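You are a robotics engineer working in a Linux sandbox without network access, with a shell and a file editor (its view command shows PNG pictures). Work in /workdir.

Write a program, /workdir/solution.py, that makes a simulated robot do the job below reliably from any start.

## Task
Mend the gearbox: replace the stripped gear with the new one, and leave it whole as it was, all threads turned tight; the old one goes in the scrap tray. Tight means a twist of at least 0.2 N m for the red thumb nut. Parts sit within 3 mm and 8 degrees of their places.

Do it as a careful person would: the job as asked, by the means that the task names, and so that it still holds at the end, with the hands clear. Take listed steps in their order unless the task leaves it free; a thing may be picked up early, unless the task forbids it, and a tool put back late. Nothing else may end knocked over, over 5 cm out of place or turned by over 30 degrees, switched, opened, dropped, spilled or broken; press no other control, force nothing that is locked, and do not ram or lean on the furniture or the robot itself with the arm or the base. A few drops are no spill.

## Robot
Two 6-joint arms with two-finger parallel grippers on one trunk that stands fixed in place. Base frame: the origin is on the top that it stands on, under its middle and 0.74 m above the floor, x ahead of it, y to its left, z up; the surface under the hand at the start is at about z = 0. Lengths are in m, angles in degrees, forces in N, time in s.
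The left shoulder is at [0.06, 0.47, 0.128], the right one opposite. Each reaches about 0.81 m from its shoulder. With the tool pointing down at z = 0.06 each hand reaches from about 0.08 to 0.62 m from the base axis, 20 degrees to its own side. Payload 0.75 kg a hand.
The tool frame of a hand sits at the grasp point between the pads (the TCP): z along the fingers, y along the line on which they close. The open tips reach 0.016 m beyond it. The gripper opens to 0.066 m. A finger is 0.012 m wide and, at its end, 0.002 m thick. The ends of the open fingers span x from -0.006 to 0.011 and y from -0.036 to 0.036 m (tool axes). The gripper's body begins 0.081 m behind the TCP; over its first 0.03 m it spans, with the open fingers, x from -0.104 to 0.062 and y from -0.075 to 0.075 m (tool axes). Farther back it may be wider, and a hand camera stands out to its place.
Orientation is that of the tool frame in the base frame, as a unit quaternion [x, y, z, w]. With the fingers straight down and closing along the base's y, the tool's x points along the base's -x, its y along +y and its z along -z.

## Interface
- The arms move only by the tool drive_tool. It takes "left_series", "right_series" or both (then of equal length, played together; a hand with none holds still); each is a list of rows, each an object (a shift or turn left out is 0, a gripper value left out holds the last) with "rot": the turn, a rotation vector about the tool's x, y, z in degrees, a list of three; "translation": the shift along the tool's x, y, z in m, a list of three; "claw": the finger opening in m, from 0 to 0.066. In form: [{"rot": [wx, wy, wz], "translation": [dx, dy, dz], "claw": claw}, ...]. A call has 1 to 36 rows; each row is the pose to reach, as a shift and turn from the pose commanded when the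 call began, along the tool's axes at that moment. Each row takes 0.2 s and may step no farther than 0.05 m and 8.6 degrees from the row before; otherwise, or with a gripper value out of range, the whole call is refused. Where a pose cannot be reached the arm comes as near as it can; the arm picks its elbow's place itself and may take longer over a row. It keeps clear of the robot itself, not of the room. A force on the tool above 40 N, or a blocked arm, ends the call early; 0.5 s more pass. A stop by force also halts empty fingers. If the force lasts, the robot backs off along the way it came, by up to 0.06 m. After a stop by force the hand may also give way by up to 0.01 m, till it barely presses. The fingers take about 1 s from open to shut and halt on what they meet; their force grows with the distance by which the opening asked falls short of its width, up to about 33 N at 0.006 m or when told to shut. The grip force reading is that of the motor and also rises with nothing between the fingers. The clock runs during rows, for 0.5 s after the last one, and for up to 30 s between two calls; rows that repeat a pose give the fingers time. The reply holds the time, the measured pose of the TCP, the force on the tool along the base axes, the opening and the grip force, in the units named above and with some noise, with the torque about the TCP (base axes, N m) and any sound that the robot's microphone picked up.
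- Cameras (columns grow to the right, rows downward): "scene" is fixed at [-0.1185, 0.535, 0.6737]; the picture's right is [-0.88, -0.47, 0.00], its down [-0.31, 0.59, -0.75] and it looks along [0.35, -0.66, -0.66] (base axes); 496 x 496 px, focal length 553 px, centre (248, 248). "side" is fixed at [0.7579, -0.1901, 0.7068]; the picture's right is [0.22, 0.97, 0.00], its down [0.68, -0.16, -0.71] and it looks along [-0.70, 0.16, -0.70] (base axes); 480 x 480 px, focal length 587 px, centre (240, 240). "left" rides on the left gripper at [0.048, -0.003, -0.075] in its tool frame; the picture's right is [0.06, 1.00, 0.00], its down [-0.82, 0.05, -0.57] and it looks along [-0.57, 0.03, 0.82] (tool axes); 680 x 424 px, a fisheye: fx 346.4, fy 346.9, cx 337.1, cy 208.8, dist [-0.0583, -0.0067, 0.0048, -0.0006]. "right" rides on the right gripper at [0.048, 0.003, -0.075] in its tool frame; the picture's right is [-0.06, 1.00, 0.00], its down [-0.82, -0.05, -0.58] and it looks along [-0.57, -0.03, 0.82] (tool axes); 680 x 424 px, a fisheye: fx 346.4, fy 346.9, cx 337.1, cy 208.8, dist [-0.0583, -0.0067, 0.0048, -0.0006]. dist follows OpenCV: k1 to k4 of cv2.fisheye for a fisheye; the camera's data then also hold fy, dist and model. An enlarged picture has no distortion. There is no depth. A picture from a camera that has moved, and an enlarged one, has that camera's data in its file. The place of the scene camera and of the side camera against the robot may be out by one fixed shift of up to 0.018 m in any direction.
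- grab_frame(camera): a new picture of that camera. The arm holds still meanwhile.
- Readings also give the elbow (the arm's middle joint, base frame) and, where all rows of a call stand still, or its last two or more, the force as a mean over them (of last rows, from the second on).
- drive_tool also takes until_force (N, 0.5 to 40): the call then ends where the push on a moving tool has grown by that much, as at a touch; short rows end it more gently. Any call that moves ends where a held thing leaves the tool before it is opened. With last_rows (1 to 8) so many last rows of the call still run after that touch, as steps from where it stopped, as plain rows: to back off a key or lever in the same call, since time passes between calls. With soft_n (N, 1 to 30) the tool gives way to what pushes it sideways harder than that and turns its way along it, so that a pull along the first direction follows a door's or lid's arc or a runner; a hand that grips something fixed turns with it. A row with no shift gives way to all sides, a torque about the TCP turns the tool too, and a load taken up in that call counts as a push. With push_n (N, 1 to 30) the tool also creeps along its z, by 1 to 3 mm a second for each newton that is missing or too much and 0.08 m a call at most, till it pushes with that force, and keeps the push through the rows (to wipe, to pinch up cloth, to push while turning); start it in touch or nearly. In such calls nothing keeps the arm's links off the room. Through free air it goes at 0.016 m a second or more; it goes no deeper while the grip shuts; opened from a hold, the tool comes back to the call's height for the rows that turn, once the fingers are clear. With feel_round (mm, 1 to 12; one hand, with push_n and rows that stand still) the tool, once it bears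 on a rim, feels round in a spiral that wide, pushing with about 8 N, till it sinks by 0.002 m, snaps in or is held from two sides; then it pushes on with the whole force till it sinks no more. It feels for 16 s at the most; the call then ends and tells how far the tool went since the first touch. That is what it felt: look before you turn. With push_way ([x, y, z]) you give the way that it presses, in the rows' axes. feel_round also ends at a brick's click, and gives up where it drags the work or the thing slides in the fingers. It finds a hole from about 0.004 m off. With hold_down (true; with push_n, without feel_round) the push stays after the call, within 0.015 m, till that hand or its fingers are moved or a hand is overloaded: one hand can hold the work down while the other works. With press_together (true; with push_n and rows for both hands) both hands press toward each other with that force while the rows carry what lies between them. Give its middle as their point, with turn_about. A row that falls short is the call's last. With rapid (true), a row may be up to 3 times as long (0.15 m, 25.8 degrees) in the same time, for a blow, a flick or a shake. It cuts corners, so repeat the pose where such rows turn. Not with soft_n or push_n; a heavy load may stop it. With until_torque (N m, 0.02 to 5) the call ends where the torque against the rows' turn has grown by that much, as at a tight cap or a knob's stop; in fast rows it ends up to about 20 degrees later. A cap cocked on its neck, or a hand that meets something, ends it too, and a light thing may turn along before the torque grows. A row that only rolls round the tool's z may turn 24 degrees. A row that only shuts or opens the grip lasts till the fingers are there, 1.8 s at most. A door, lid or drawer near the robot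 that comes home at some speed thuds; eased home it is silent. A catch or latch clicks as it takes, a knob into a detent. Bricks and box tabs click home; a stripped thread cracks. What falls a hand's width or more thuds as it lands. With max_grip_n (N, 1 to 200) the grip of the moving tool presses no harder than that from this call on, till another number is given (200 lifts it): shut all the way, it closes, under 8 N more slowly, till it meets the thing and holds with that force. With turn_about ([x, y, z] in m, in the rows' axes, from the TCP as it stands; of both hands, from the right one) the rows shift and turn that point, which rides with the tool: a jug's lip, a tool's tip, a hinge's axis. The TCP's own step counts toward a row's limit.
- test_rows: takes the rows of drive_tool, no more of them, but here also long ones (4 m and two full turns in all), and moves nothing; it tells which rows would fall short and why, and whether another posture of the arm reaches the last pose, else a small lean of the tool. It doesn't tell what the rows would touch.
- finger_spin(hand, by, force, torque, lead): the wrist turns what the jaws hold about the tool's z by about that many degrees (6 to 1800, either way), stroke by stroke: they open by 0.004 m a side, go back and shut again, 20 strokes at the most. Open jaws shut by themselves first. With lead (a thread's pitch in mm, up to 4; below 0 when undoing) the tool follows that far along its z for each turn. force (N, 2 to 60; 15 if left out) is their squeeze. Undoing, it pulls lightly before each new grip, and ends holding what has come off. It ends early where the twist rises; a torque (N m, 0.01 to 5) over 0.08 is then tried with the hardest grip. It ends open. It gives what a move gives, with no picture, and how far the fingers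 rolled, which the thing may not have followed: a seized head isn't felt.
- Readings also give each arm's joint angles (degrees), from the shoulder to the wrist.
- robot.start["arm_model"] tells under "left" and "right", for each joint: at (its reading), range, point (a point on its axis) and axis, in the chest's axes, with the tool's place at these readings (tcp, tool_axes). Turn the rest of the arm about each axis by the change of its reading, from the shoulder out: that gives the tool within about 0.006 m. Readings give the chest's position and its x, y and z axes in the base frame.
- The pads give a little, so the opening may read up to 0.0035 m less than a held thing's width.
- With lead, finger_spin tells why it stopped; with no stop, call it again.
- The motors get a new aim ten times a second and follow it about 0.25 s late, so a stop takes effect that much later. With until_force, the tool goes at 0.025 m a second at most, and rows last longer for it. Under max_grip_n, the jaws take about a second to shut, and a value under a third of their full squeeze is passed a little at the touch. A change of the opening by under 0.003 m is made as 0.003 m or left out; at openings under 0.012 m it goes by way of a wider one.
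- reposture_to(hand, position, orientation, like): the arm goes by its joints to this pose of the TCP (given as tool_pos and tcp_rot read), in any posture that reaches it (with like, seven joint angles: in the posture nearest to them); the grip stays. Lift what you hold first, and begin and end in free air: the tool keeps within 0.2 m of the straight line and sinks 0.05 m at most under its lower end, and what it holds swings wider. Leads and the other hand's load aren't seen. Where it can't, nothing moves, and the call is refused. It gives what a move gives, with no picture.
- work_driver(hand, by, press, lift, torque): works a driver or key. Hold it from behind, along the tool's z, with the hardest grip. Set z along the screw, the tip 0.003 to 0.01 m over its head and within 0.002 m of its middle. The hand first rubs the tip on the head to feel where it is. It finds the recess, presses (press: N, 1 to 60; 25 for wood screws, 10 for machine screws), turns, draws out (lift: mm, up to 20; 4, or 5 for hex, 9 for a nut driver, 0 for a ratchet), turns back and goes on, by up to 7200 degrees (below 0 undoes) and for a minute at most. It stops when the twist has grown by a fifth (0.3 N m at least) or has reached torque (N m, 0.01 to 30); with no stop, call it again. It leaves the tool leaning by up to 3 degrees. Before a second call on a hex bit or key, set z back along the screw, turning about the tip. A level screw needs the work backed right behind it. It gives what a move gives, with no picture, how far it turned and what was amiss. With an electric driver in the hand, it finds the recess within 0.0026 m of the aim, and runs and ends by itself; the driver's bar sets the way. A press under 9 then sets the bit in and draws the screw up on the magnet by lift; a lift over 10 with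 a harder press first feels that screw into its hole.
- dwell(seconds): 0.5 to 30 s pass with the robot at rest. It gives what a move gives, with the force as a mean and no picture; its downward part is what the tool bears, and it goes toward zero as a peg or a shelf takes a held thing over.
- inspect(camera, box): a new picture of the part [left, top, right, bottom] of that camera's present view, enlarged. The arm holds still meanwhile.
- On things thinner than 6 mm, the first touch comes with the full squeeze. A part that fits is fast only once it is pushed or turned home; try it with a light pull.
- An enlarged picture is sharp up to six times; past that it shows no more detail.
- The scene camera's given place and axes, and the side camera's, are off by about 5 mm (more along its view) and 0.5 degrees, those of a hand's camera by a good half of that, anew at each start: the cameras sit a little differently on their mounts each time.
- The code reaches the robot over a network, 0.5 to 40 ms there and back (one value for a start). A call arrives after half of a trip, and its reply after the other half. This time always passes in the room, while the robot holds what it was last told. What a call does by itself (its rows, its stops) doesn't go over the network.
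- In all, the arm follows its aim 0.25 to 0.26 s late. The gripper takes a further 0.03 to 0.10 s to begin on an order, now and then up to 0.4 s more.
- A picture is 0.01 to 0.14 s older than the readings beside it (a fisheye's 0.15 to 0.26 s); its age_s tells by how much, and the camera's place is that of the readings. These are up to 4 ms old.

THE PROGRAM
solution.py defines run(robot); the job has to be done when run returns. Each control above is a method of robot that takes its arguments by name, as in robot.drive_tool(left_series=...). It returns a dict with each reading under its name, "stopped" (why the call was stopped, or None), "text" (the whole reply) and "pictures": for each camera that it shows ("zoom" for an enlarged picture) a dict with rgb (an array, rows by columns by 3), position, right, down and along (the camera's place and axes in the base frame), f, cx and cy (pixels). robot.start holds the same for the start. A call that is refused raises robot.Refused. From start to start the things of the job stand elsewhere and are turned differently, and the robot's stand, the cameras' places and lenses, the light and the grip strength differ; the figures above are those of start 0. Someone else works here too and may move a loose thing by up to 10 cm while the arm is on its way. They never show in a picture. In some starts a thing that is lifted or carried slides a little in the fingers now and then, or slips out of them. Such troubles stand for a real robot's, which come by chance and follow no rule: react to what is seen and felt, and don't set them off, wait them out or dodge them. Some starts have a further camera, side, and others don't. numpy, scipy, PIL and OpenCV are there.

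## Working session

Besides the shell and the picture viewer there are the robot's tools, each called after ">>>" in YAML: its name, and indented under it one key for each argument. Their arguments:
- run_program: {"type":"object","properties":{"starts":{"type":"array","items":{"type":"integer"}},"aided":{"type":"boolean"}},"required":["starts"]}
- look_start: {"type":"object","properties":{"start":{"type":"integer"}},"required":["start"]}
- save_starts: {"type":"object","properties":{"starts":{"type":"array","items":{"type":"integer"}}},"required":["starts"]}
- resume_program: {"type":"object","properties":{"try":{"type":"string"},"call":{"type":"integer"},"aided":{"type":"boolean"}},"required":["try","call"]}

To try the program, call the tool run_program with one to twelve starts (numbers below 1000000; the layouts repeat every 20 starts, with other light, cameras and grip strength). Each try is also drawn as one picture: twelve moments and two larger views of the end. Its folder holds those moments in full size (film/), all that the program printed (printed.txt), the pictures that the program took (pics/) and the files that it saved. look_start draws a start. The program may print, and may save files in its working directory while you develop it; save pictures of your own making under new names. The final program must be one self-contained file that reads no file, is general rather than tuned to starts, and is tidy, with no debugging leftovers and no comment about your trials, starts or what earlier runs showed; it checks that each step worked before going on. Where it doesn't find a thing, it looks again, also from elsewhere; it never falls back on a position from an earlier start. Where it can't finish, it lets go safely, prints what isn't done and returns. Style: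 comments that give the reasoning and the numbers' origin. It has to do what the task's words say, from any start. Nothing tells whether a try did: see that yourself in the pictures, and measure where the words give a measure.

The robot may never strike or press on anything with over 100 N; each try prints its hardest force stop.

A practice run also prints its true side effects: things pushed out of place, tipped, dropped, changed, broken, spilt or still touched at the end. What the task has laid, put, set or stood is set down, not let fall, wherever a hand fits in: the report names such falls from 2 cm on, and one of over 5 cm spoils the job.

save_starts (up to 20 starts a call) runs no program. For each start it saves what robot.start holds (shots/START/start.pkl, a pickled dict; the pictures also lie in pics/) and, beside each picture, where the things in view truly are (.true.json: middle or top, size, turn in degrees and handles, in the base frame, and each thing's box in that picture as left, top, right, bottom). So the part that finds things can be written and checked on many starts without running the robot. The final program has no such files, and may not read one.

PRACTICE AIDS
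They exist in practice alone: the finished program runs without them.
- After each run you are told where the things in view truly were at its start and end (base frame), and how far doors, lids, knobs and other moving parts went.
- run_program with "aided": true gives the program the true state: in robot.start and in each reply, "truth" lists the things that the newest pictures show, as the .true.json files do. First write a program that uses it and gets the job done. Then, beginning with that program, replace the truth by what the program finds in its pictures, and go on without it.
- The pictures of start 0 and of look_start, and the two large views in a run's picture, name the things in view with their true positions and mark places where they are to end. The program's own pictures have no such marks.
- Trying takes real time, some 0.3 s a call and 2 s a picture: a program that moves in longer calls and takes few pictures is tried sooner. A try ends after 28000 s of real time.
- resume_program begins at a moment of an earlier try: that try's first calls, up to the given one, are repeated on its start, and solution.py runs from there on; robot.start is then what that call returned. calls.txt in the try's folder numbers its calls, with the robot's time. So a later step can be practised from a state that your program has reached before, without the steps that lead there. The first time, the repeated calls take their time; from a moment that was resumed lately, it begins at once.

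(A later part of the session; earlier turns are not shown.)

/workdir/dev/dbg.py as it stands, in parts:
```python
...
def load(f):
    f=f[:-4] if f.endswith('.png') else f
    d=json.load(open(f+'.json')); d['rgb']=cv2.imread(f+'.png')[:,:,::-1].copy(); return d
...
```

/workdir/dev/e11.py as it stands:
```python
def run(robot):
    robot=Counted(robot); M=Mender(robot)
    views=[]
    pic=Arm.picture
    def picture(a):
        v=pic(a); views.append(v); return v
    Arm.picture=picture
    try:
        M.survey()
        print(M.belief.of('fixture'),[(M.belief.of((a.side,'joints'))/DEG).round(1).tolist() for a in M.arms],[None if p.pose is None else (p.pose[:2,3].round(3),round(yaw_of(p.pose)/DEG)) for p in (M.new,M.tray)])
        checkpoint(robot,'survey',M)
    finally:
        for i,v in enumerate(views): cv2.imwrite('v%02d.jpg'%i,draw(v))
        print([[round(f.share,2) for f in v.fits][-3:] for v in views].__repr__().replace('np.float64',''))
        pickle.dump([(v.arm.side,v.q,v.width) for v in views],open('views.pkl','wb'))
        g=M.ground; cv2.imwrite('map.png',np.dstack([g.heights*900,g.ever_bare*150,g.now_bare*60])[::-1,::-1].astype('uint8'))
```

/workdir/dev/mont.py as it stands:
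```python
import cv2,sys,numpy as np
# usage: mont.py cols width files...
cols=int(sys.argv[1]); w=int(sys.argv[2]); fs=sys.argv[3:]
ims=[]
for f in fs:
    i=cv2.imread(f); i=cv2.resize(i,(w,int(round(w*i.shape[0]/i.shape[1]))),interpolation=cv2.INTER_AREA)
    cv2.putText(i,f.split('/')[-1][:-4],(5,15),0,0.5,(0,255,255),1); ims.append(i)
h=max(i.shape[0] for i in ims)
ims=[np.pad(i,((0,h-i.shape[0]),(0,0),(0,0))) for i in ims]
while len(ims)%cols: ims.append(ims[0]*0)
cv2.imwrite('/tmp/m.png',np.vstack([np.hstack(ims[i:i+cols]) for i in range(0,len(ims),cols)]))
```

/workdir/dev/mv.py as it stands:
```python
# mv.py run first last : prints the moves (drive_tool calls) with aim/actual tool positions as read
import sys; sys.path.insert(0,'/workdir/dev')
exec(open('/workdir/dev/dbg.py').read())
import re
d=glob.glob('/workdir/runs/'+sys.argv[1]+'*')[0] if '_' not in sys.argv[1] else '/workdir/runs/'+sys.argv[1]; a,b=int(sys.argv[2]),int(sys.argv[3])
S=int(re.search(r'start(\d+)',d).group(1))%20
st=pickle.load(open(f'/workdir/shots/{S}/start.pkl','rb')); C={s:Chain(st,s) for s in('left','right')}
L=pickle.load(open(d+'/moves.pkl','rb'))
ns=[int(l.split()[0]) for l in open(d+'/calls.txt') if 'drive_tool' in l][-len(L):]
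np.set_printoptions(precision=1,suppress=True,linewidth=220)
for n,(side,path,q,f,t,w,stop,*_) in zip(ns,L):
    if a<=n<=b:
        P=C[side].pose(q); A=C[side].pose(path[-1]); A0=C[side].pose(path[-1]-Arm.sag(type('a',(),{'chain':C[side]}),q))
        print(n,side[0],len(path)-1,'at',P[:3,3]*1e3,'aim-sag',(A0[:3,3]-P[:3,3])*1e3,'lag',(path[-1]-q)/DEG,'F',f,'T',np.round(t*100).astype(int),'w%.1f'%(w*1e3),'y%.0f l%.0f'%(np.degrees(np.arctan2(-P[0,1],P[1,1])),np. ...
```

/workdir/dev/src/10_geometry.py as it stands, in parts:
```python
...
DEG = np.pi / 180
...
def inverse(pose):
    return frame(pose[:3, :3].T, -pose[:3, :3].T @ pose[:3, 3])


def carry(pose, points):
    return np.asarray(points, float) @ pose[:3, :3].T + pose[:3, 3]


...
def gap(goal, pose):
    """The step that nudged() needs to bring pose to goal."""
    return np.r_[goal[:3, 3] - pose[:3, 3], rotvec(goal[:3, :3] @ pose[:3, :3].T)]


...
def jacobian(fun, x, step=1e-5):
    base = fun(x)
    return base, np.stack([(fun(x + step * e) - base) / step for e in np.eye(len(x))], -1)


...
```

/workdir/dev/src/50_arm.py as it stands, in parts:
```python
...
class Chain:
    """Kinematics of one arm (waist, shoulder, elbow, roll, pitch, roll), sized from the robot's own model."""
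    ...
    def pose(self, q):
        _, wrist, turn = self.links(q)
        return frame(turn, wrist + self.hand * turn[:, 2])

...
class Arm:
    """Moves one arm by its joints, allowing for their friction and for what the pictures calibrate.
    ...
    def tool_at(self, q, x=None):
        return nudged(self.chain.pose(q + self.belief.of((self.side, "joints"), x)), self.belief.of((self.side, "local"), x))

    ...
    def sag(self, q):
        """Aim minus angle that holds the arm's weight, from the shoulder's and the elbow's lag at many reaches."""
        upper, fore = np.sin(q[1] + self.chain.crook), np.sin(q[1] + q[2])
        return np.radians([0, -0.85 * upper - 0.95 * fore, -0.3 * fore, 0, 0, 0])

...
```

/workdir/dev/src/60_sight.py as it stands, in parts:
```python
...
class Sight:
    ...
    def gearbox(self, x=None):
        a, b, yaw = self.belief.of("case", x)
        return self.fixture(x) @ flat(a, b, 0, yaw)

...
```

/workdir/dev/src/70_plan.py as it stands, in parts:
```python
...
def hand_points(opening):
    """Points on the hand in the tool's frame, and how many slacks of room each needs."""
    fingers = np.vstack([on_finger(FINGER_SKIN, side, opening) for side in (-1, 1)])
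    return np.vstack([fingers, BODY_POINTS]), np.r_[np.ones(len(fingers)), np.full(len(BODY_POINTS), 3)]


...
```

```bash
cd /workdir; python3 dev/mv.py 027_start16 412 424 | cut -c1-170; echo;  python3 dev/mv.py 027_start7 125 132 | cut -c1-170; echo; python3 dev/mv.py 027_start1 515 545 | cut -c1-170
```

```text
412 l 9 at [250.6  89.6  93.6] aim-sag [ 0.1  3.4 -6.2] lag [-0.1 -0.6 -0.1 -0.2  0.4 -1. ] F [ 0.  -1.2  1.1] T [-6 -1  1] w26.0 y-147 l3 
413 l 9 at [250.7  91.4  93.5] aim-sag [-0.   1.6 -6.1] lag [-0.1 -0.6 -0.1 -0.1 -0.   0.6] F [ 0.6 -2.2  1.9] T [15  1 -6] w38.0 y31 l4 
414 l 9 at [250.6  89.7  93.1] aim-sag [ 0.1  3.3 -5.7] lag [-0.2 -0.7 -0.1 -0.1  0.4 -1.1] F [-0.9  0.5 -0.4] T [-30  -9   4] w26.0 y-147 l3 
415 l 9 at [227.1  83.5  92.5] aim-sag [23.6  9.4 -5.1] lag [-2.3 -0.7 -0.2 -2.6 -0.7  2.3] F [-17.1  -1.1   4.7] T [  1   8 -40] w37.2 y28 l6 
416 l 9 at [227.2  86.3  93.9] aim-sag [23.5  6.6 -6.5] lag [  -2.2   -0.5   -0.3   -2.4   -1.4 -134.3] F [-2.6  2.7 -0.8] T [10  2 -4] w0.0 y-15 l6 stopped in row 4 (lef
417 l 1 at [226.9  86.1  94. ] aim-sag [23.8  6.9 -6.6] lag [-2.2 -0.5 -0.3 -2.5 -1.4 -1.3] F [-3.4  1.9  1.3] T [-5 -7  7] w0.0 y-21 l6 
418 l 4 at [225.5  84.1  94.2] aim-sag [25.2  8.8 -6.8] lag [-2.2 -0.5 -0.2 -3.  -1.1  0.4] F [-2.9  2.2 -0.5] T [-16  -7  -7] w37.6 y30 l6 
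419 l 9 at [224.6  84.5  94.1] aim-sag [26.1  8.5 -6.7] lag [-2.4 -0.5 -0.3 -2.7 -1.3 -1.1] F [-3.3  0.9  0. ] T [-8  4  2] w0.0 y-149 l6 
420 l 9 at [229.2  83.6  98.5] aim-sag [ 21.5   9.3 -11.1] lag [-2.1 -0.1  0.1 -2.3 -1.1 -0.4] F [ 2.  -2.6  3.5] T [14 10 -2] w38.0 y31 l5 
421 l 9 at [226.2  83.3  97.8] aim-sag [ 24.5   9.6 -10.4] lag [-2.4 -0.1 -0.1 -2.6 -1.1 -1.5] F [-2.9  2.1  1.8] T [-1  3  9] w0.0 y-148 l6 
422 l 9 at [229.3  82.7 100.7] aim-sag [ 21.4  10.3 -13.3] lag [-2.1  0.1  0.2 -2.4 -1.   0.1] F [-0.7  1.5  3. ] T [-16  -5   4] w38.0 y30 l5 
423 l 9 at [226.5  83.2  98.6] aim-sag [ 24.2   9.8 -11.2] lag [-2.3 -0.  -0.1 -2.8 -1.1 -1.3] F [-0.7 -3.3  4.9] T [16  4  2] w0.0 y-148 l6 
424 l 9 at [228.7  83.5  99.6] aim-sag [ 22.    9.5 -12.2] lag [-2.1  0.1 -0.1 -2.6 -0.9  0.2] F [ 1.5 -2.8  3.2] T [20  7 -2] w38.0 y30 l6 

125 r 9 at [ 147.5 -135.2   90.4] aim-sag [-0.4 -1.1 -4.1] lag [-0.  -0.5 -0.2  0.   0.   0.3] F [1.4 0.6 2.2] T [-16  -1   4] w38.2 y-18 l2 
126 r 9 at [ 144.3 -132.9   91. ] aim-sag [ 2.8 -3.5 -4.7] lag [-0.3 -0.4 -0.1 -0.6  0.3 -0.4] F [-3.9  4.6  6.6] T [ 18 -17   0] w26.1 y162 l3 
127 r 9 at [ 146.5 -136.1   90.5] aim-sag [ 0.6 -0.3 -4.2] lag [-0.1 -0.4 -0.2  0.1 -0.2  0. ] F [0.9 0.4 2.3] T [-9  5 -2] w37.8 y-18 l2 
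128 r 9 at [ 144.9 -133.2   90.9] aim-sag [ 2.2 -3.2 -4.6] lag [-0.4 -0.4 -0.1 -0.2  0.3 -0.9] F [-2.1  2.7  2.4] T [ 24 -22   0] w26.1 y161 l2 
129 r 9 at [ 147.8 -134.8   90.3] aim-sag [-0.7 -1.6 -4. ] lag [ 0.1 -0.5 -0.2 -0.1  0.2  0.6] F [-0.6 -1.   1. ] T [12  1 -2] w37.8 y-17 l2 
130 r 9 at [ 144.  -132.8   91.1] aim-sag [ 3.1 -3.6 -4.8] lag [-0.4 -0.5 -0.  -0.6  0.2 -0.9] F [-2.3  3.8  5.5] T [ 28 -23   3] w26.1 y161 l3 
131 r 9 at [ 128.  -131.9   90.5] aim-sag [19.1 -4.5 -4.2] lag [-2.  -0.4 -0.2 -2.4 -0.3  2.2] F [-16.3   2.1   6.4] T [36 -4 45] w37.8 y-15 l4 
132 r 9 at [ 137.9 -135.5   92.5] aim-sag [ 9.2 -0.9 -6.1] lag [-0.9  0.1 -0.5 -1.1 -0.3 -0.6] F [-9.1 -6.2  4.6] T [12 -3 -6] w0.0 y162 l3 

515 r 5 at [151.7 -36.2 115. ] aim-sag [  4.4  -2.9 -14.2] lag [-0.5  0.1  0.3 -0.3 -0.5 -0.5] F [1.6 0.8 3.7] T [-20  16   1] w38.4 y-16 l12 
516 r 8 at [151.7 -35.8  93.6] aim-sag [  5.1  -3.9 -13.1] lag [-0.7  0.   0.2 -0.2 -0.3 -0.6] F [-0.9  0.6  4.2] T [-23   1   8] w38.4 y-17 l12 
517 r 3 at [153.1 -34.4  94.5] aim-sag [ 5.6 -2.  -6.9] lag [-0.6 -0.5 -0.3 -0.4  0.1 -0.5] F [-3.5 -9.  -1.8] T [25 -4 -8] w38.4 y-16 l12 
518 r 3 at [152.5 -36.4  93.1] aim-sag [ 4.7 -3.5  4.1] lag [-0.6 -2.2  0.2 -0.3  0.  -0.4] F [ 4.2 11.1  0. ] T [-4  5  0] w38.4 y-16 l12 
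519 r 10 at [152.5 -33.7  93.7] aim-sag [ 4.2 -1.4 -9.6] lag [-0.4 -0.3 -0.2 -0.4 -0.2 -0.5] F [ -2.3 -10.   -0.7] T [22 -5 -5] w38.4 y44 l13 
520 r 18 at [152.9 -34.6  93.5] aim-sag [ 2.4 -5.6  2.3] lag [  1.4 -13.7  18.2  -3.3 -24.7  95. ] F [-2.  -3.5 -0.7] T [  0  -8 -15] w26.0 y18 l12 stopped in row 6 (righ
521 r 1 at [153.  -34.6  93.4] aim-sag [ 5.  -2.6  4.2] lag [-0.8 -2.6  0.7  0.1 -0.7  0.4] F [1.2 4.1 4.9] T [-15  -5   7] w26.0 y14 l12 
522 r 6 at [155.8 -31.9  88.9] aim-sag [ 1.2 -3.3 -4.9] lag [-0.1 -1.1  0.1 -0.3  0.2 -0.3] F [ 0.1 -8.6  3.1] T [ 35   9 -15] w38.0 y44 l13 
523 r 18 at [154.9 -37.8  89. ] aim-sag [ 0.5 -2.3  7.6] lag [  2.6  -7.7   7.9  -6.  -11.6  51.4] F [-1.5 -5.5 -3.9] T [-12  -7 -12] w25.9 y-29 l12 stopped in row 13 (ri
524 r 2 at [154.4 -37.8  88.9] aim-sag [ 2.3 -1.5  8.2] lag [-0.3 -3.   0.7  0.1 -0.9  0.9] F [2.6 3.9 7.9] T [-7 12 14] w25.9 y-38 l12 
525 r 13 at [175.6 -29.9  88.9] aim-sag [-18.6  -5.4  -5. ] lag [ 1.6 -1.4  0.9  1.   1.1 -2.2] F [10.5  4.5  2.8] T [ 42 -15 -63] w38.4 y40 l11 
526 r 18 at [161.8 -40.   82.1] aim-sag [-6.3 -0.  15.1] lag [ 0.8 -3.9  0.7  0.1 -0.7  0.9] F [8.  8.4 2. ] T [-16  27   2] w0.0 y-76 l11 
527 r 18 at [164.5 -35.9  81.2] aim-sag [-7.5  0.6  2.7] lag [ 0.6 -2.1  0.2  0.8 -0.2 -0.5] F [  1.5 -11.5  -1.2] T [ 25   6 -11] w37.4 y43 l13 
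528 r 18 at [154.7 -39.5  79.4] aim-sag [ 0.7 -0.5 17.8] lag [-0.  -4.   0.3 -0.2 -0.3  0.7] F [ 3.   9.9 -1.6] T [-19  11   6] w0.0 y-76 l11 
529 r 18 at [165.6 -37.6  81.3] aim-sag [-8.6  2.3  2.6] lag [ 0.9 -1.9 -0.2  0.6 -0.2 -0.6] F [  1.7 -13.5   0.3] T [ 21  11 -20] w37.3 y43 l14 
530 r 18 at [154.4 -38.8  79.7] aim-sag [ 1.1 -1.2 17.5] lag [-0.  -4.   0.5 -0.3 -0.4  0.9] F [3.6 9.7 0. ] T [-22  13   2] w0.0 y-76 l11 
531 r 18 at [167.  -37.2  81.3] aim-sag [-10.    1.9   2.6] lag [ 0.9 -2.   0.1  1.  -0.2 -0.9] F [  3.8 -13.7   0.4] T [ 30   6 -12] w37.1 y42 l13 
532 r 18 at [155.2 -39.3  79.5] aim-sag [ 0.3 -0.7 17.7] lag [ 0.2 -4.2  0.6 -0.5 -0.7  1.2] F [ 4.5 10.9 -1. ] T [-20  11   0] w0.0 y-76 l11 
533 r 18 at [167.9 -37.7  82.8] aim-sag [-10.9   2.4   1.1] lag [ 1.  -1.9  0.2  0.9 -0.5 -0.8] F [  2.7 -13.5   0.7] T [ 27   6 -20] w37.1 y42 l14 
534 r 18 at [155.1 -38.6  79.3] aim-sag [ 0.4 -1.4 17.8] lag [-0.1 -4.2  0.7 -0.  -0.6  0.7] F [ 3.2 11.  -1.2] T [-20  14   0] w0.0 y-76 l10 
535 r 18 at [170.9 -37.8  82.1] aim-sag [-13.9   2.6   1.8] lag [ 1.3 -2.   0.3  1.1 -0.4 -0.9] F [  4.7 -14.    0.4] T [ 33   9 -23] w36.9 y42 l13 
536 r 18 at [154.1 -38.6  79.3] aim-sag [ 1.4 -1.5 17.9] lag [-0.1 -4.1  0.5 -0.3 -0.4  0.7] F [ 4.3 11.1 -0.4] T [-18  12   1] w0.0 y-76 l11 
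537 r 18 at [168.6 -36.5  82.6] aim-sag [-11.6   1.2   1.3] lag [ 1.1 -1.9  0.3  0.7 -0.2 -0.6] F [  2.8 -12.5   1.5] T [ 31   8 -20] w37.2 y42 l13 
538 r 18 at [154.9 -39.3  79. ] aim-sag [ 0.6 -0.7 18.2] lag [ 0.2 -4.2  0.5 -0.7 -0.6  1.1] F [ 4.5 11.6 -0.8] T [-20  13   2] w0.0 y-76 l11 
539 r 18 at [168.  -37.   82.3] aim-sag [-11.    1.7   1.6] lag [ 1.1 -1.9  0.1  0.8 -0.2 -0.6] F [  3.3 -11.6   0.8] T [ 30   1 -22] w37.3 y43 l13 
540 r 18 at [155.1 -39.7  78.9] aim-sag [ 0.4 -0.3 18.3] lag [ 0.  -4.2  0.6 -0.1 -0.8  0.4] F [ 2.9  8.5 -2. ] T [-5  7  3] w0.0 y-76 l10 
541 r 18 at [168.3 -36.4  82.4] aim-sag [-11.3   1.1   1.5] lag [ 1.2 -1.9  0.1  0.5 -0.  -0.4] F [  4.3 -12.3   0.6] T [ 38   3 -24] w37.2 y42 l13 
542 r 18 at [154.9 -39.5  79.1] aim-sag [ 0.6 -0.6 18.1] lag [-0.1 -4.2  0.6 -0.  -0.7  0.6] F [ 3.5 11.2 -0.6] T [-19  13   2] w0.0 y-76 l10 
543 r 18 at [168.3 -36.2  82.6] aim-sag [-11.3   0.9   1.3] lag [ 1.2 -1.9  0.3  0.6 -0.2 -0.8] F [  3.6 -11.9   2.5] T [ 30   7 -23] w37.2 y42 l13 
544 r 18 at [155.2 -38.9  79.3] aim-sag [ 0.3 -1.1 17.9] lag [ 0.2 -4.2  0.6 -0.6 -0.6  1. ] F [ 3.1 10.8 -0.5] T [-22  14   1] w0.0 y-76 l11 
545 r 18 at [167.9 -36.5  82.5] aim-sag [-10.9   1.2   1.4] lag [ 1.  -1.9  0.2  0.9 -0.2 -1. ] F [  3.5 -11.7   0.5] T [ 29   3 -21] w37.2 y42 l13 
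```

```bash
cd /workdir; python3 dev/mv.py 027_start3 160 180 | cut -c1-190; echo;  python3 dev/mv.py 027_start8 174 182 | cut -c1-190; echo; python3 dev/mv.py 027_start11 187 204 | cut -c1-190; for s in 3 8 11; do grep -A2 "set_down bridge" runs/027_start$s/log.txt | grep "  v"; done
```

```text
162 l 6 at [250.3  46.4  96.3] aim-sag [  0.2   1.8 -11.4] lag [-0.1 -0.3  0.3  0.1 -0.5 -0.1] F [ 1.3 -1.8  4.1] T [24  9  0] w41.9 y-91 l1 
163 l 6 at [250.5  46.   84.2] aim-sag [ -0.4   2.4 -11.6] lag [-0.1 -0.4  0.4  0.1 -0.6 -0.1] F [ 0.8 -1.3  4.2] T [24 13  0] w41.9 y-91 l1 
164 l 1 at [250.7  45.8  82.7] aim-sag [ -0.6   2.6 -10.1] lag [-0.1 -0.5  0.2 -0.  -0.3  0. ] F [ 0.7 -2.2  8.5] T [46 12 -3] w29.3 y-91 l1 
165 l 8 at [251.1  46.5  88.8] aim-sag [ 0.7 -2.1  9.4] lag [ 0.  -2.4 -0.6  0.1 -0.   0. ] F [-0.8  1.4 -4.1] T [-23 -11   2] w29.3 y-91 l1 
166 l 9 at [251.1  46.6 111.5] aim-sag [ 0.2 -1.9 12.7] lag [ 0.1 -2.7 -0.7  0.   0.1  0. ] F [-0.4  0.1 -6.3] T [-21 -14   0] w29.3 y-91 l1 
167 l 1 at [250.8  47.4 123.7] aim-sag [ 0.7 -1.8 12.1] lag [-0.  -2.4 -1.1  0.1  0.5  0. ] F [ 1.6  0.3 -6.1] T [-23  -8   0] w29.3 y-91 l2 
168 l 20 at [135.7 279.2  64.9] aim-sag [-0.7  1.8 -4.6] lag [-0.   0.1  0.2  0.1 -0.5 -0.2] F [-0.4  0.1  4.3] T [27  9  1] w29.3 y-121 l1 
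171 l 5 at [135.4 278.9  27.5] aim-sag [-0.7  2.1 -4.1] lag [ 0.   0.3 -0.1 -0.1 -0.2  0.2] F [1.4 0.1 4.6] T [15 18  1] w29.3 y-121 l1 
172 l 9 at [135.2 278.8  17. ] aim-sag [-0.7  2.5 -9.4] lag [-0.   1.6  0.2 -0.  -1.4  0.1] F [-1.9  0.3  5.5] T [  0 -37   0] w29.3 y-121 l1 stopped in row 9 (left hand): 
173 l 7 at [134.9 278.5 128.3] aim-sag [ 0.4 -1.2  2.3] lag [-0.1 -0.6 -0.8  0.1  0.4 -0.1] F [ 0.2 -1.6 -6.5] T [-24  -1  -1] w29.3 y-121 l1 
175 l 9 at [116.9 258.3  65.1] aim-sag [-1.5  2.1 -4.2] lag [ 0.2  0.1 -0.   0.1 -0.   0.1] F [-0.4 -0.1  3.1] T [25  7  1] w29.3 y-121 l0 
178 l 5 at [115.9 257.9  28.8] aim-sag [-1.1  3.2 -5.4] lag [-0.2  0.3  0.2  0.3 -0.4 -0.6] F [ 0.3 -0.8  4.2] T [26  9 -3] w29.3 y-121 l0 
179 l 9 at [116.6 258.8  16.9] aim-sag [-1.1  2.8 -9.3] lag [-0.1  1.3  0.3  0.3 -1.4 -0.2] F [-2.   0.2  7.7] T [ 19 -22  -2] w29.3 y-121 l0 stopped in row 9 (left hand): 
180 l 7 at [116.2 258.4 128.7] aim-sag [ 0.1 -1.2  1.3] lag [-0.2 -0.5 -0.7  0.3  0.3 -0.4] F [ 0.7 -2.2 -6.9] T [-19  -8   5] w29.3 y-121 l1 

174 r 8 at [145.5 -55.3  92.5] aim-sag [-0.1  1.6 10.3] lag [ 0.  -2.2 -0.7  0.   0.5  0.2] F [ 0.6  2.7 -7.9] T [28 -3 -7] w29.4 y-92 l27 
175 r 9 at [143.9 -56.5 117.9] aim-sag [ 0.6  2.4 11. ] lag [-0.  -2.1 -0.8  0.1  0.2 -0. ] F [-0.3  1.6 -5.9] T [ 9 -6 -1] w29.4 y-92 l27 
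176 r 1 at [142.7 -58.7 129.3] aim-sag [ 1.1  2.9 10.2] lag [ 0.1 -1.8 -1.1 -0.4  0.3  0.6] F [ 0.   0.4 -6.4] T [18  1 -2] w29.4 y-91 l27 
177 r 16 at [  66.3 -261.    68.2] aim-sag [-0.2 -0.8 -4. ] lag [ 0.2  0.4 -0.1 -0.1 -0.5  0.5] F [-1.  -0.1  2.8] T [-1  0 -2] w29.4 y-47 l27 
180 r 5 at [  70.7 -260.2   29.6] aim-sag [-2.8 -2.1 -3.6] lag [ 0.7  0.   0.2  0.2 -0.6  0.3] F [1.1 0.6 4.7] T [-13  13  11] w29.4 y-47 l25 
181 r 9 at [  70.8 -260.3   18. ] aim-sag [-1.9 -3.  -8.6] lag [ 0.7  1.5  0.4  1.1 -1.6 -0.5] F [ 2.2 -1.5  1.8] T [35 12  7] w29.4 y-47 l26 stopped in row 8 (right hand):
182 r 7 at [  66.1 -258.9  132.2] aim-sag [-0.7  0.7  1. ] lag [ 0.5 -0.6 -0.5 -0.3 -0.1  0.9] F [-1.4  2.3 -6.3] T [ 11 -14  -8] w29.4 y-46 l27 

187 r 8 at [148.1 -57.1  88.5] aim-sag [-0.5  3.3 10.5] lag [ 0.2 -2.  -1.  -0.4  0.6  0.8] F [ 1.1  2.3 -9.8] T [33 -5 -4] w29.5 y-85 l26 
188 r 9 at [147.8 -58.2 113.9] aim-sag [-0.2  3.7 11.2] lag [ 0.3 -2.  -0.9 -0.4  0.   0.9] F [-0.1  0.3 -8.1] T [28 -6 -5] w29.5 y-85 l25 
189 r 1 at [147.5 -59.4 126. ] aim-sag [-0.2  3.1 10.4] lag [ 0.2 -1.8 -1.1 -0.4  0.4  0.9] F [ 0.   0.4 -7.7] T [28 -3 -7] w29.5 y-84 l25 
190 r 15 at [  68.2 -225.    66.2] aim-sag [-2.2 -1.4 -4.8] lag [ 0.7  0.2  0.  -0.3 -0.5  0.8] F [0.2 1.1 5.3] T [-22   9  16] w29.5 y-55 l25 
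193 r 5 at [  66.7 -226.2   27.7] aim-sag [-1.  -1.3 -4.5] lag [ 0.2  0.5 -0.   0.4 -0.4 -0.1] F [-0.2  1.6  3.8] T [-5  3  5] w29.5 y-55 l25 
194 r 9 at [  67.1 -223.6   16.7] aim-sag [-0.9 -4.5 -9.7] lag [ 0.7  1.4  0.2 -0.5 -1.2  1. ] F [-0.9 -0.1  2.5] T [-14 -16  -3] w29.5 y-55 l26 stopped in row 9 (right hand):
195 r 7 at [  66.1 -223.6  135.5] aim-sag [ 0.2  1.6 -1.8] lag [ 0.9 -0.  -0.5 -1.1 -0.6  2.1] F [-0.3  1.  -7.4] T [ 21  -3 -10] w29.5 y-54 l27 
197 r 8 at [  66.5 -224.3   65.6] aim-sag [-0.8 -2.  -4.1] lag [ 0.1  0.1  0.1  0.  -0.2  0.2] F [0.2 1.1 5.9] T [-23  11  13] w29.5 y-55 l25 
200 r 5 at [  66.1 -225.9   28.8] aim-sag [-0.2 -1.8 -5.2] lag [-0.1  0.6 -0.   0.7 -0.4 -0.5] F [0.6 1.3 4.3] T [-20  19  15] w29.5 y-55 l25 
201 r 9 at [  66.3 -224.9   16.2] aim-sag [-0.3 -3.3 -8.8] lag [ 0.3  1.4  0.   0.2 -1.   0.3] F [  0.4 -16.8  28. ] T [-14   2  12] w29.5 y-55 l26 
202 r 1 at [  66.4 -224.9   16.2] aim-sag [-1.1 -1.9 -3.2] lag [ 0.3  0.1 -0.1 -0.2 -0.2  0.6] F [ 1.6 -5.7 14.5] T [ -2 -16  -5] w29.5 y-55 l26 
203 r 1 at [  66.3 -225.    16.1] aim-sag [-1.  -1.8 -3.1] lag [ 0.3  0.  -0.1 -0.2 -0.2  0.5] F [-0.5  0.   2.4] T [ 2 -1 -5] w42.5 y-55 l26 
204 r 7 at [  65.3 -225.4   44.5] aim-sag [0.6 4.  5.8] lag [ 0.2 -1.2 -1.  -0.7  0.5  1.1] F [-0.2  0.9 -8. ] T [ 18 -14 -12] w42.5 y-55 l26 
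     v199 right [(0.88, 105), (0.8, 99)]
```

```bash
cd /workdir; python3 dev/mv.py 027_start11 244 268 | cut -c1-170; echo;  python3 dev/mv.py 027_start12 334 382 | cut -c1-170 | awk 'NR<12 || NR>24'
```

```text
244 r 1 at [ 368.3 -316.2   26.3] aim-sag [-2.5 -1.1 -5.8] lag [ 0.  -0.3  0.1 -0.1 -0.2  0.3] F [-4.4 -1.7  6.8] T [  7 -20  -7] w19.4 y20 l6 
245 r 1 at [ 368.3 -316.4   26.3] aim-sag [-2.5 -0.9 -5.8] lag [ 0.1 -0.3  0.  -0.1 -0.2  0.4] F [0.8 0.7 2.5] T [-11   7  -1] w31.7 y20 l7 
246 r 9 at [ 367.8 -316.6   66.9] aim-sag [2.2 1.9 7.5] lag [ 0.1 -2.  -0.8  0.1  0.3  0.4] F [-1.  -0.9 -6.3] T [ 12 -25   0] w31.7 y20 l7 
249 r 4 at [ 367.3 -316.4  124.5] aim-sag [1.3 1.2 7.9] lag [ 0.  -2.  -0.9  0.1  0.4 -0.1] F [ 0.1  0.1 -5.8] T [ 19 -23   0] w31.7 y20 l7 
250 r 13 at [ 263.  -439.9  259.9] aim-sag [-0.5 -1.2  4.5] lag [-0.2 -1.1 -0.9 -0.1  0.4  0. ] F [ 1.3  1.4 -4.8] T [  8 -25  -2] w31.7 y5 l1 
251 l 22 at [151.3 -12.8 107.7] aim-sag [-3.  -0.2 -8.9] lag [ 0.2 -0.3 -0.3  0.3  0.   0.4] F [ 1.  -1.   3.7] T [24  4 -2] w31.3 y50 l14 
254 l 8 at [151.3 -13.2  56.9] aim-sag [ 0.   1.3 -8.8] lag [-0.1 -0.4 -0.1  0.3 -0.2 -0.1] F [ 0.5 -1.2  3.1] T [22  0 -8] w31.3 y50 l14 
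255 l 6 at [149.9 -17.7  50.9] aim-sag [  0.8   5.6 -16.5] lag [-0.2  0.3  0.1 -0.2  0.2 -0.5] F [-1.4 -5.7 10.7] T [72  2  3] w31.3 y50 l15 
256 l 3 at [149.8 -17.6  50.8] aim-sag [  1.7   7.4 -16.7] lag [-0.3  0.3  0.1 -0.4  0.6 -0.5] F [-1.3 -5.6 11.9] T [ 60 -12  10] w31.3 y50 l15 
257 l 3 at [149.4 -16.9  50.4] aim-sag [  2.8   8.7 -19.7] lag [-0.4  0.6  0.2 -0.7  0.6 -0.6] F [-3.3 -3.8 10.3] T [ 59 -16  24] w31.0 y50 l15 
258 l 5 at [152.7 -13.9 116.1] aim-sag [ 0.4 -3.4 15.2] lag [ 0.1 -2.6 -1.2 -0.1  0.2  0.5] F [-0.1  0.5 -5.6] T [-19  -1   4] w31.3 y50 l14 
259 l 5 at [151.7 -11.9 101.9] aim-sag [-2.2 -0.4 -7.8] lag [ 0.2 -0.3 -0.6  0.2  0.3  0.3] F [ 0.7 -1.7  4.3] T [20 -1 -6] w31.3 y49 l13 
262 l 8 at [153.  -13.5  56. ] aim-sag [ -0.4   2.7 -10.1] lag [-0.1 -0.3 -0.   0.3  0.  -0.1] F [-0.3 -3.7  7.3] T [37  0 -6] w31.3 y50 l14 
263 l 3 at [150.2 -12.8  54.9] aim-sag [-1.1 -0.4  8.2] lag [ 0.1 -2.4 -0.1  0.2  0.1 -0. ] F [  2.4 -10.4  -2.3] T [-18  -1   4] w31.3 y50 l14 
264 l 3 at [150.2 -12.4  54.8] aim-sag [ 2.9 -0.7 10.2] lag [-0.4 -2.5 -0.3  0.1  0.2  0. ] F [ 0.9 -9.4 -2.3] T [10 -3  0] w31.3 y50 l14 
265 l 3 at [151.9 -12.5  56.3] aim-sag [ 2.7 -3.7 13.2] lag [-0.2 -2.5 -0.9 -0.   0.2 -0.1] F [-0.8 -2.8 -4.2] T [-5 -9  5] w31.7 y50 l14 
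266 l 6 at [148.5 -16.6  49.9] aim-sag [  0.7   6.  -17.4] lag [-0.1  0.2  0.4 -0.4 -0.2 -0.4] F [-1.8 -6.5 10.2] T [73 -2  2] w31.3 y50 l15 
267 l 3 at [148.5 -16.7  49.7] aim-sag [  5.4   7.3 -17.6] lag [-0.5  0.2  0.4 -1.  -0.1 -0.4] F [-3.2 -4.  13.2] T [83 -9 15] w31.7 y50 l15 
268 l 3 at [148.6 -17.1  49.4] aim-sag [  6.7   9.6 -20.3] lag [-0.6  0.4  0.5 -1.3  0.1 -0.7] F [ -3.  -10.9  16.5] T [116  -5  23] w31.7 y50 l15 

334 r 10 at [ 104.6 -114.5  110.6] aim-sag [1.3 4.8 7.2] lag [-0.3 -0.9 -1.2  0.7  0.5 -0.7] F [-0.2  1.7 -6.6] T [ 16 -10 -15] w30.8 y-75 l39 
337 r 1 at [ 104.  -115.2  123.6] aim-sag [1.9 4.2 7.9] lag [-0.1 -1.1 -1.2 -0.1  0.2  0.3] F [-0.6  0.9 -6.1] T [ 16  -7 -12] w30.8 y-75 l39 
338 r 20 at [  62.  -316.9   70.7] aim-sag [-0.3  0.2 -2.8] lag [-0.   0.8 -0.4  0.2 -0.2 -0.1] F [-0.1 -0.7  5.3] T [-27   4   7] w30.8 y-1 l14 
341 r 6 at [  61.2 -317.8   41.3] aim-sag [ 0.1 -0.6 -1.6] lag [-0.2  0.2 -0.3  0.1  0.  -0.3] F [0.7 0.6 4.8] T [-22   8   9] w30.8 y-1 l14 
342 r 3 at [  62.2 -317.8   42.5] aim-sag [1.6 0.2 1.7] lag [-0.4 -1.  -0.4 -0.2  0.3 -0.2] F [ 0.7  7.  -1.8] T [ 5  2 -2] w30.8 y-1 l13 
343 r 3 at [  63.1 -319.6   42.2] aim-sag [1.  1.2 1.3] lag [-0.3 -0.7 -0.4  0.   0.1  0. ] F [-0.2  4.1 -4.4] T [24 -5 -4] w30.8 y-1 l13 
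344 r 6 at [  62.6 -319.5   42.5] aim-sag [  0.6   0.3 -16.3] lag [-0.2  3.5  1.2  1.  -4.7 -1.4] F [0.4 1.7 2.3] T [-19   2   7] w30.8 y-1 l14 
345 r 3 at [  62.2 -319.7   42.4] aim-sag [  0.3   0.5 -16.2] lag [-0.   3.5  1.1  1.  -4.6 -1.6] F [ 0.2 -0.3  0.1] T [21 -7 -4] w30.8 y-1 l14 
346 r 3 at [  62.2 -319.8   42.2] aim-sag [  1.7   0.4 -22.9] lag [-0.3  4.9  1.8  1.3 -6.9 -2.2] F [ 0.6 -2.3  1.9] T [-13   8   4] w30.8 y-1 l14 
347 r 6 at [  58.4 -319.2  145.2] aim-sag [  4.5   2.1 -15.7] lag [-1.1  0.7  2.1 -0.1 -3.8 -1.1] F [ 0.2  2.  -4.5] T [18  0 -5] w30.8 y-0 l14 
348 r 7 at [  61.7 -315.7   76.2] aim-sag [  2.1   0.7 -22.5] lag [-0.6  3.9  2.   0.7 -5.7 -1.6] F [ 1.  -0.6  5.3] T [-20   3   6] w30.8 y-1 l14 
366 r 3 at [  63.7 -320.1   51.4] aim-sag [  3.8 -13.1 -71.9] lag [ -1.4  15.7   7.8   4.6 -22.3  -7.1] F [ 0.  -0.2  4.1] T [-20  13   4] w30.8 y-1 l13 
367 r 3 at [  63.6 -320.2   51.3] aim-sag [  4.  -14.4 -75.6] lag [ -1.5  16.8   8.1   5.  -23.6  -7.7] F [-0.2 -0.9  4.4] T [-18  12   4] w30.8 y-1 l13 
368 r 3 at [  63.6 -320.4   51.2] aim-sag [  4.3 -15.6 -79.2] lag [ -1.6  17.9   8.5   5.4 -24.8  -8.2] F [0.7 0.2 3.4] T [-21  15   7] w30.8 y-1 l13 
369 r 8 at [  63.3 -321.4   51.1] aim-sag [  5.6 -23.4 -93.8] lag [ -1.7  21.9  10.3   6.7 -30.7 -10. ] F [ 0.4  0.7 -0.1] T [ 9  0 -8] w30.8 y-1 l13 
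370 r 3 at [  63.2 -321.4   51.1] aim-sag [  5.8 -23.4 -93.8] lag [ -1.7  21.9  10.3   6.7 -30.7  -9.8] F [-0.6  1.9  0.4] T [11 -1 -8] w30.8 y-1 l13 
371 r 3 at [  63.3 -321.5   51. ] aim-sag [   7.   -29.1 -102.2] lag [ -1.8  24.5  11.4   7.6 -34.3 -10.9] F [-1.8  0.7  0.4] T [ 9  0 -3] w30.8 y-1 l13 
372 r 7 at [  68.9 -300.3  228.6] aim-sag [ -1.5 -18.7 -99.3] lag [  2.1  -2.3  19.3  -3.  -17.9   1.2] F [-1.4  1.9 -5.1] T [ 18 -15  -5] w30.8 y1 l16 
373 r 13 at [  57.  -302.3   75. ] aim-sag [   8.3  -28.1 -104.7] lag [ -1.7  18.9  12.8   4.5 -30.3  -8.7] F [1.7 1.  1.1] T [-17  17   7] w30.8 y0 l15 
374 r 6 at [  60.  -278.9  228.2] aim-sag [  2.1 -20.8 -98.5] lag [  0.6  -1.9  18.9  -2.7 -17.6  -0.7] F [-0.6  2.3 -5.3] T [ 17 -13  -6] w30.8 y2 l18 
376 r 13 at [  79.8 -296.    27.9] aim-sag [-13.3 -41.6 -56.9] lag [  0.5  12.7   6.6   3.2 -11.   -5.1] F [ 1.8 -5.8 13.2] T [-26  -6   7] w30.8 y-4 l12 
377 r 7 at [  88.1 -279.3  182.8] aim-sag [ -7.3 -14.  -50.8] lag [ 2.1  3.1  6.8 -1.2 -4.2  0.6] F [-0.1  2.5 -5.2] T [19 -7 -3] w30.8 y-4 l18 
379 r 13 at [  63.6 -334.7   80. ] aim-sag [ -6.3  -4.5 -90.1] lag [  3.    9.1  14.    5.1 -32.7  -9.9] F [ 1.2 -0.1  1.9] T [ 25 -14  -9] w30.8 y-4 l22 
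380 r 6 at [  79.5 -308.6  213.2] aim-sag [-17.2 -23.6 -81.5] lag [  2.7  -9.7  19.6  -0.7 -21.4  -4.6] F [-1.8 -4.2 -3.1] T [ 18 -15  -1] w30.8 y-3 l31 
382 r 13 at [  68.  -303.4   39.8] aim-sag [ -6.9 -27.3 -50.5] lag [  0.4  10.1   6.2   2.8 -11.3  -2.9] F [0.9 1.6 5.9] T [ -1 -13  -1] w31.1 y1 l13 stopped in row 10 (r
```

```bash
cd /workdir; ls runs/027_start11/v2[45]* runs/027_start12/v3[3-8]*; python3 dev/mont.py 3 640 $(ls runs/027_start11/v2[5-6]* | head -2) $(ls runs/027_start12/v3[34]* | tail -1) runs/027_start4/v0{04,07,11,14}.jpg runs/027_start1{1,2}/film/11*
```

```text
runs/027_start11/v241.jpg
runs/027_start11/v248.jpg
runs/027_start11/v253.jpg
runs/027_start12/v336.jpg
runs/027_start12/v340.jpg
runs/027_start12/v350.jpg
runs/027_start12/v361.jpg
```

View /tmp/m.png

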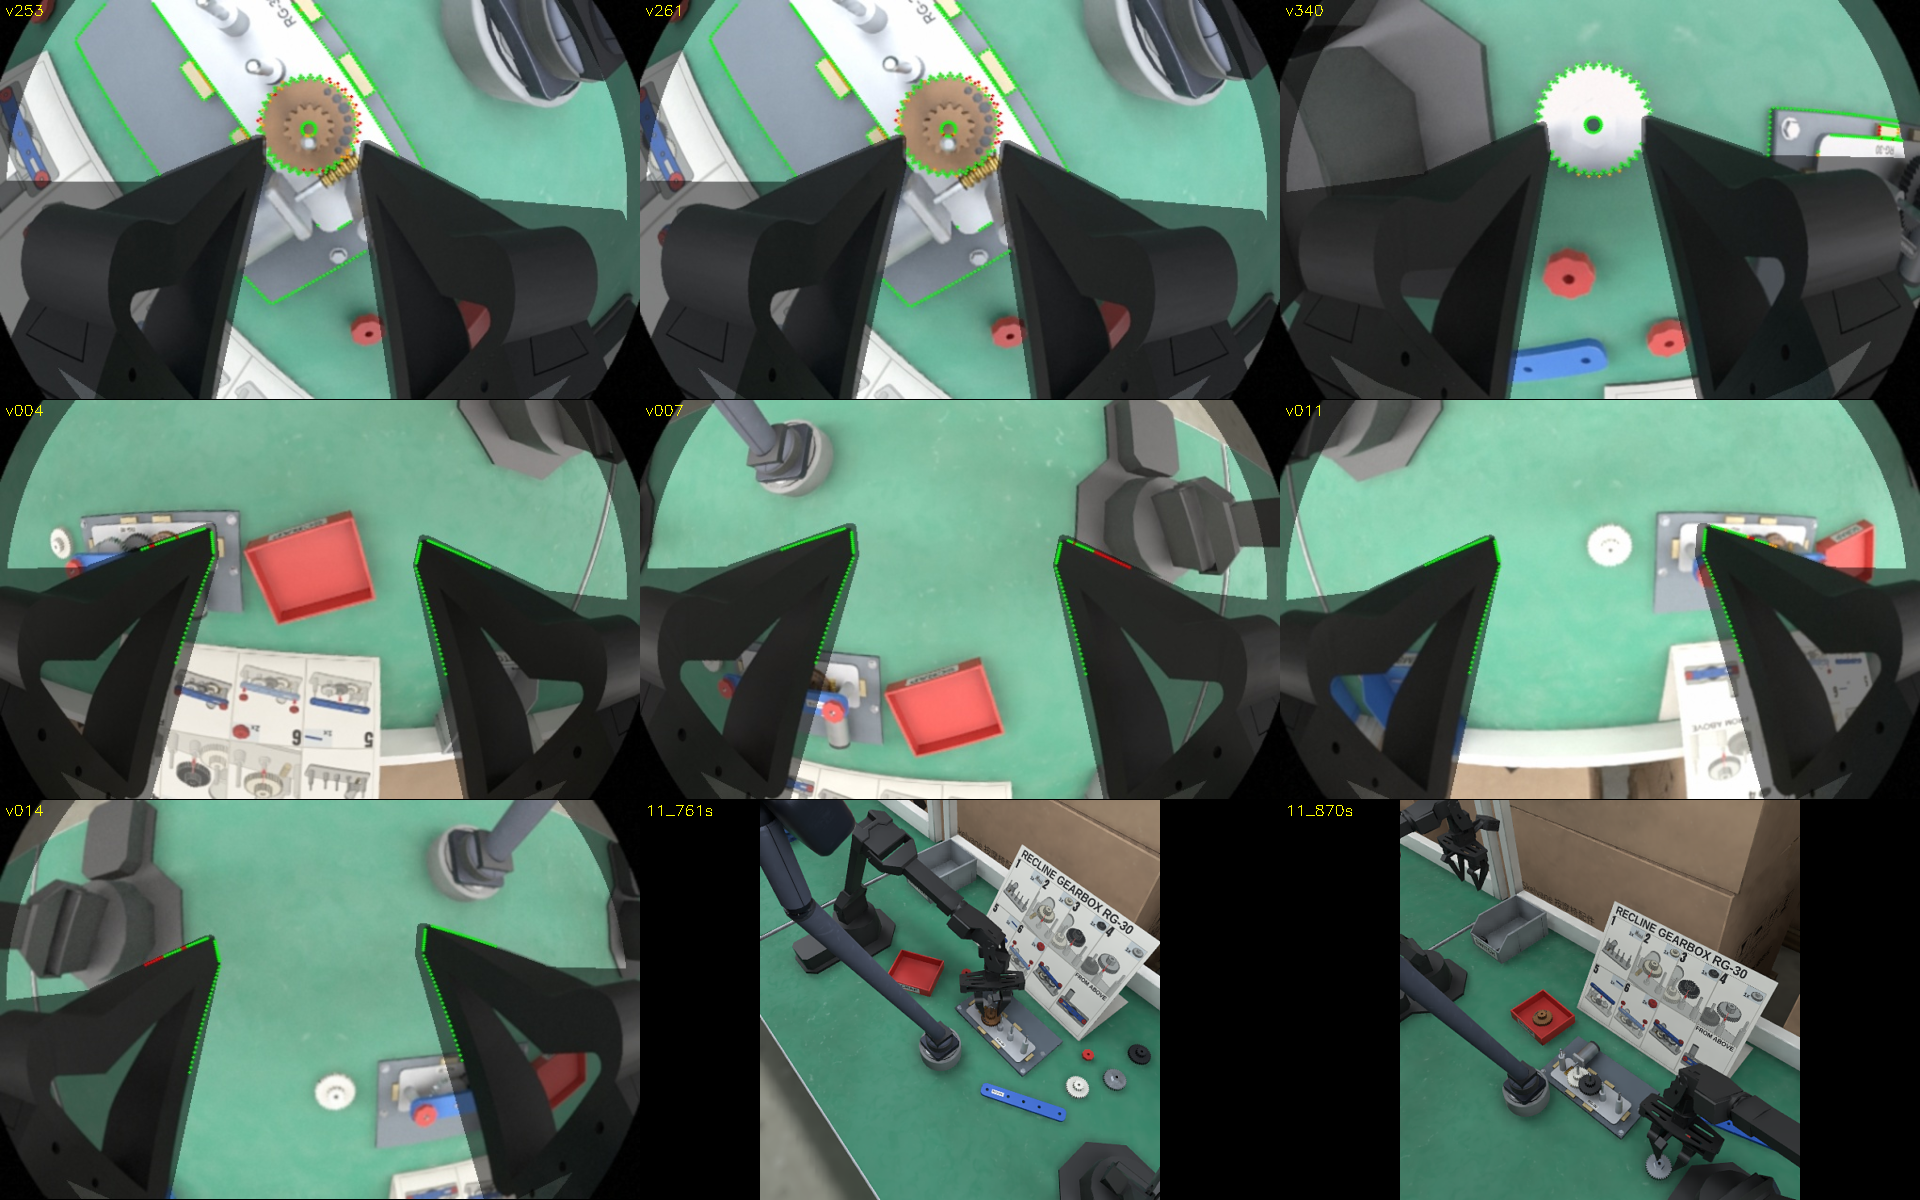

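```bash
cd /workdir; cat >> dev/dbg.py <<'E'
def ck(path):
    import io
    st=pickle.load(open('/workdir/shots/%d/start.pkl'%(int(path.split('start')[1].split('/')[0])%20),'rb'))
    class U(pickle.Unpickler):
        def persistent_load(s,p): return None if p in('robot','n:','reply') else globals()[p[2:]]
    return U(open(path,'rb')).load()[1]
def moves(d):
    L=pickle.load(open(d+'/moves.pkl','rb'))
    ns=[int(l.split()[0]) for l in open(d+'/calls.txt') if 'drive_tool' in l][-len(L):]
    return dict(zip(ns,L))
E
cat > /tmp/a.py <<'E'
exec(open('/workdir/dev/dbg.py').read())
M=ck('runs/027_start11/ck_06.pkl'); E=ck('runs/027_start11/ck_end.pkl'); L=moves('runs/027_start11')
arm=E.arms[0]
pts,sh=hand_points(0.031)
for n in (254,262,255,256,257,266,268):
    T=arm.tool_at(L[n][2]); G=E.gearbox()
    print(n,'tool in box',carry(inverse(G),T[:3,3])*1e3,'stud top in tool',carry(inverse(T)@G,(0,.084,.092))*1e3,'post',carry(inverse(T)@G,(0,.084,.065))*1e3)
# joint stiffness
X=[];Y=[]
for d in glob.glob('runs/027*'):
    S=int(d.split('start')[1]); st=pickle.load(open(f'shots/{S}/start.pkl','rb')); C={s:Chain(st,s) for s in('left','right')}
    x=[];y=[]
    for n,(side,path,q,f,t,w,stop) in list(moves(d).items())[:70]:
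        if stop: break
        c=C[side]; _,J=jacobian(lambda v:gap(c.pose(v),c.pose(q)),q)
        y.append(-J.T@np.r_[f,t]); x.append(path[-1]-q-Arm.sag(type('a',(),{'chain':c}),q))
    x=np.array(x)/DEG;y=np.array(y)
    if len(x)>20: print(S,[round(np.polyfit(x[:,j],y[:,j],1)[0],3) for j in range(6)],[round(np.corrcoef(x[:,j],y[:,j])[0,1],2) for j in range(6)],np.percentile(np.abs(y),90,axis=0).round(2))
E
python3 /tmp/a.py | sed 's/np.float64//g'
```

```text
254 tool in box [ 3.646  39.458  60.0687] stud top in tool [-24.0236  30.0256 -39.2202] post [-30.9181  29.8941 -13.1156]
262 tool in box [ 5.3575 39.1362 59.1783] stud top in tool [-22.9549  31.5163 -39.9816] post [-29.8959  31.4434 -13.8891]
255 tool in box [ 2.3629 34.9263 54.0677] stud top in tool [-25.8431  30.9366 -47.1989] post [-33.2976  31.1937 -21.2496]
256 tool in box [ 2.265  35.021  53.9689] stud top in tool [-25.8084  30.8165 -47.2726] post [-33.2578  31.0654 -21.3218]
257 tool in box [ 1.8611 35.7173 53.581 ] stud top in tool [-25.4145  30.3101 -47.3931] post [-32.818   30.4775 -21.4285]
266 tool in box [ 0.9597 36.0028 53.0923] stud top in tool [-25.6033  29.7156 -47.7485] post [-32.9646  29.7622 -21.7714]
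268 tool in box [ 1.0779 35.4975 52.5796] stud top in tool [-25.7831  29.8518 -48.4945] post [-33.1901  29.9784 -22.5307]
3 [(1.281), (1.139), (3.746), (0.701), (0.641), (0.043)] [(0.42), (0.54), (0.67), (0.67), (0.14), (0.63)] [0.67 2.55 3.2  0.31 1.96 0.07]
10 [(1.475), (1.412), (2.122), (0.168), (1.006), (0.033)] [(0.48), (0.6), (0.38), (0.14), (0.24), (0.51)] [0.68 3.03 3.64 0.25 2.32 0.05]
16 [(1.082), (1.04), (4.496), (0.564), (0.306), (0.027)] [(0.4), (0.58), (0.79), (0.46), (0.06), (0.48)] [0.51 2.25 2.92 0.3  1.88 0.05]
11 [(0.279), (-0.615), (5.957), (0.152), (-4.806), (0.012)] [(0.12), (-0.71), (0.93), (0.18), (-0.7), (0.15)] [0.68 1.32 3.82 0.31 2.25 0.05]
12 [(0.002), (0.186), (3.132), (0.297), (-2.36), (-0.001)] [(0.0), (0.31), (0.68), (0.42), (-0.62), (-0.01)] [1.34 0.89 2.79 0.35 2.04 0.08]
15 [(0.639), (1.047), (3.492), (0.347), (0.401), (0.03)] [(0.24), (0.55), (0.69), (0.32), (0.11), (0.49)] [0.49 1.92 2.46 0.24 1.61 0.05]
8 [(0.822), (-1.079), (5.836), (-0.141), (-1.691), (0.028)] [(0.3), (-0.56), (0.88), (-0.16), (-0.57), (0.39)] [0.74 2.51 3.46 0.26 2.06 0.04]
7 [(0.752), (-0.662), (4.399), (0.027), (-1.878), (0.039)] [(0.43), (-0.45), (0.82), (0.03), (-0.66), (0.52)] [0.87 2.22 3.21 0.25 1.9  0.05]
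9 [(0.665), (1.117), (4.013), (0.468), (-0.525), (0.027)] [(0.32), (0.55), (0.82), (0.4), (-0.12), (0.5)] [0.61 2.52 2.8  0.35 1.75 0.05]
1 [(0.57), (0.881), (3.344), (0.539), (-0.52), (0.014)] [(0.25), (0.54), (0.79), (0.55), (-0.14), (0.25)] [0.49 1.89 3.36 0.3  1.69 0.05]
2 [(1.061), (1.114), (3.799), (0.062), (0.529), (0.022)] [(0.44), (0.58), (0.67), (0.04), (0.11), (0.36)] [0.41 2.53 3.17 0.24 2.04 0.05]
```

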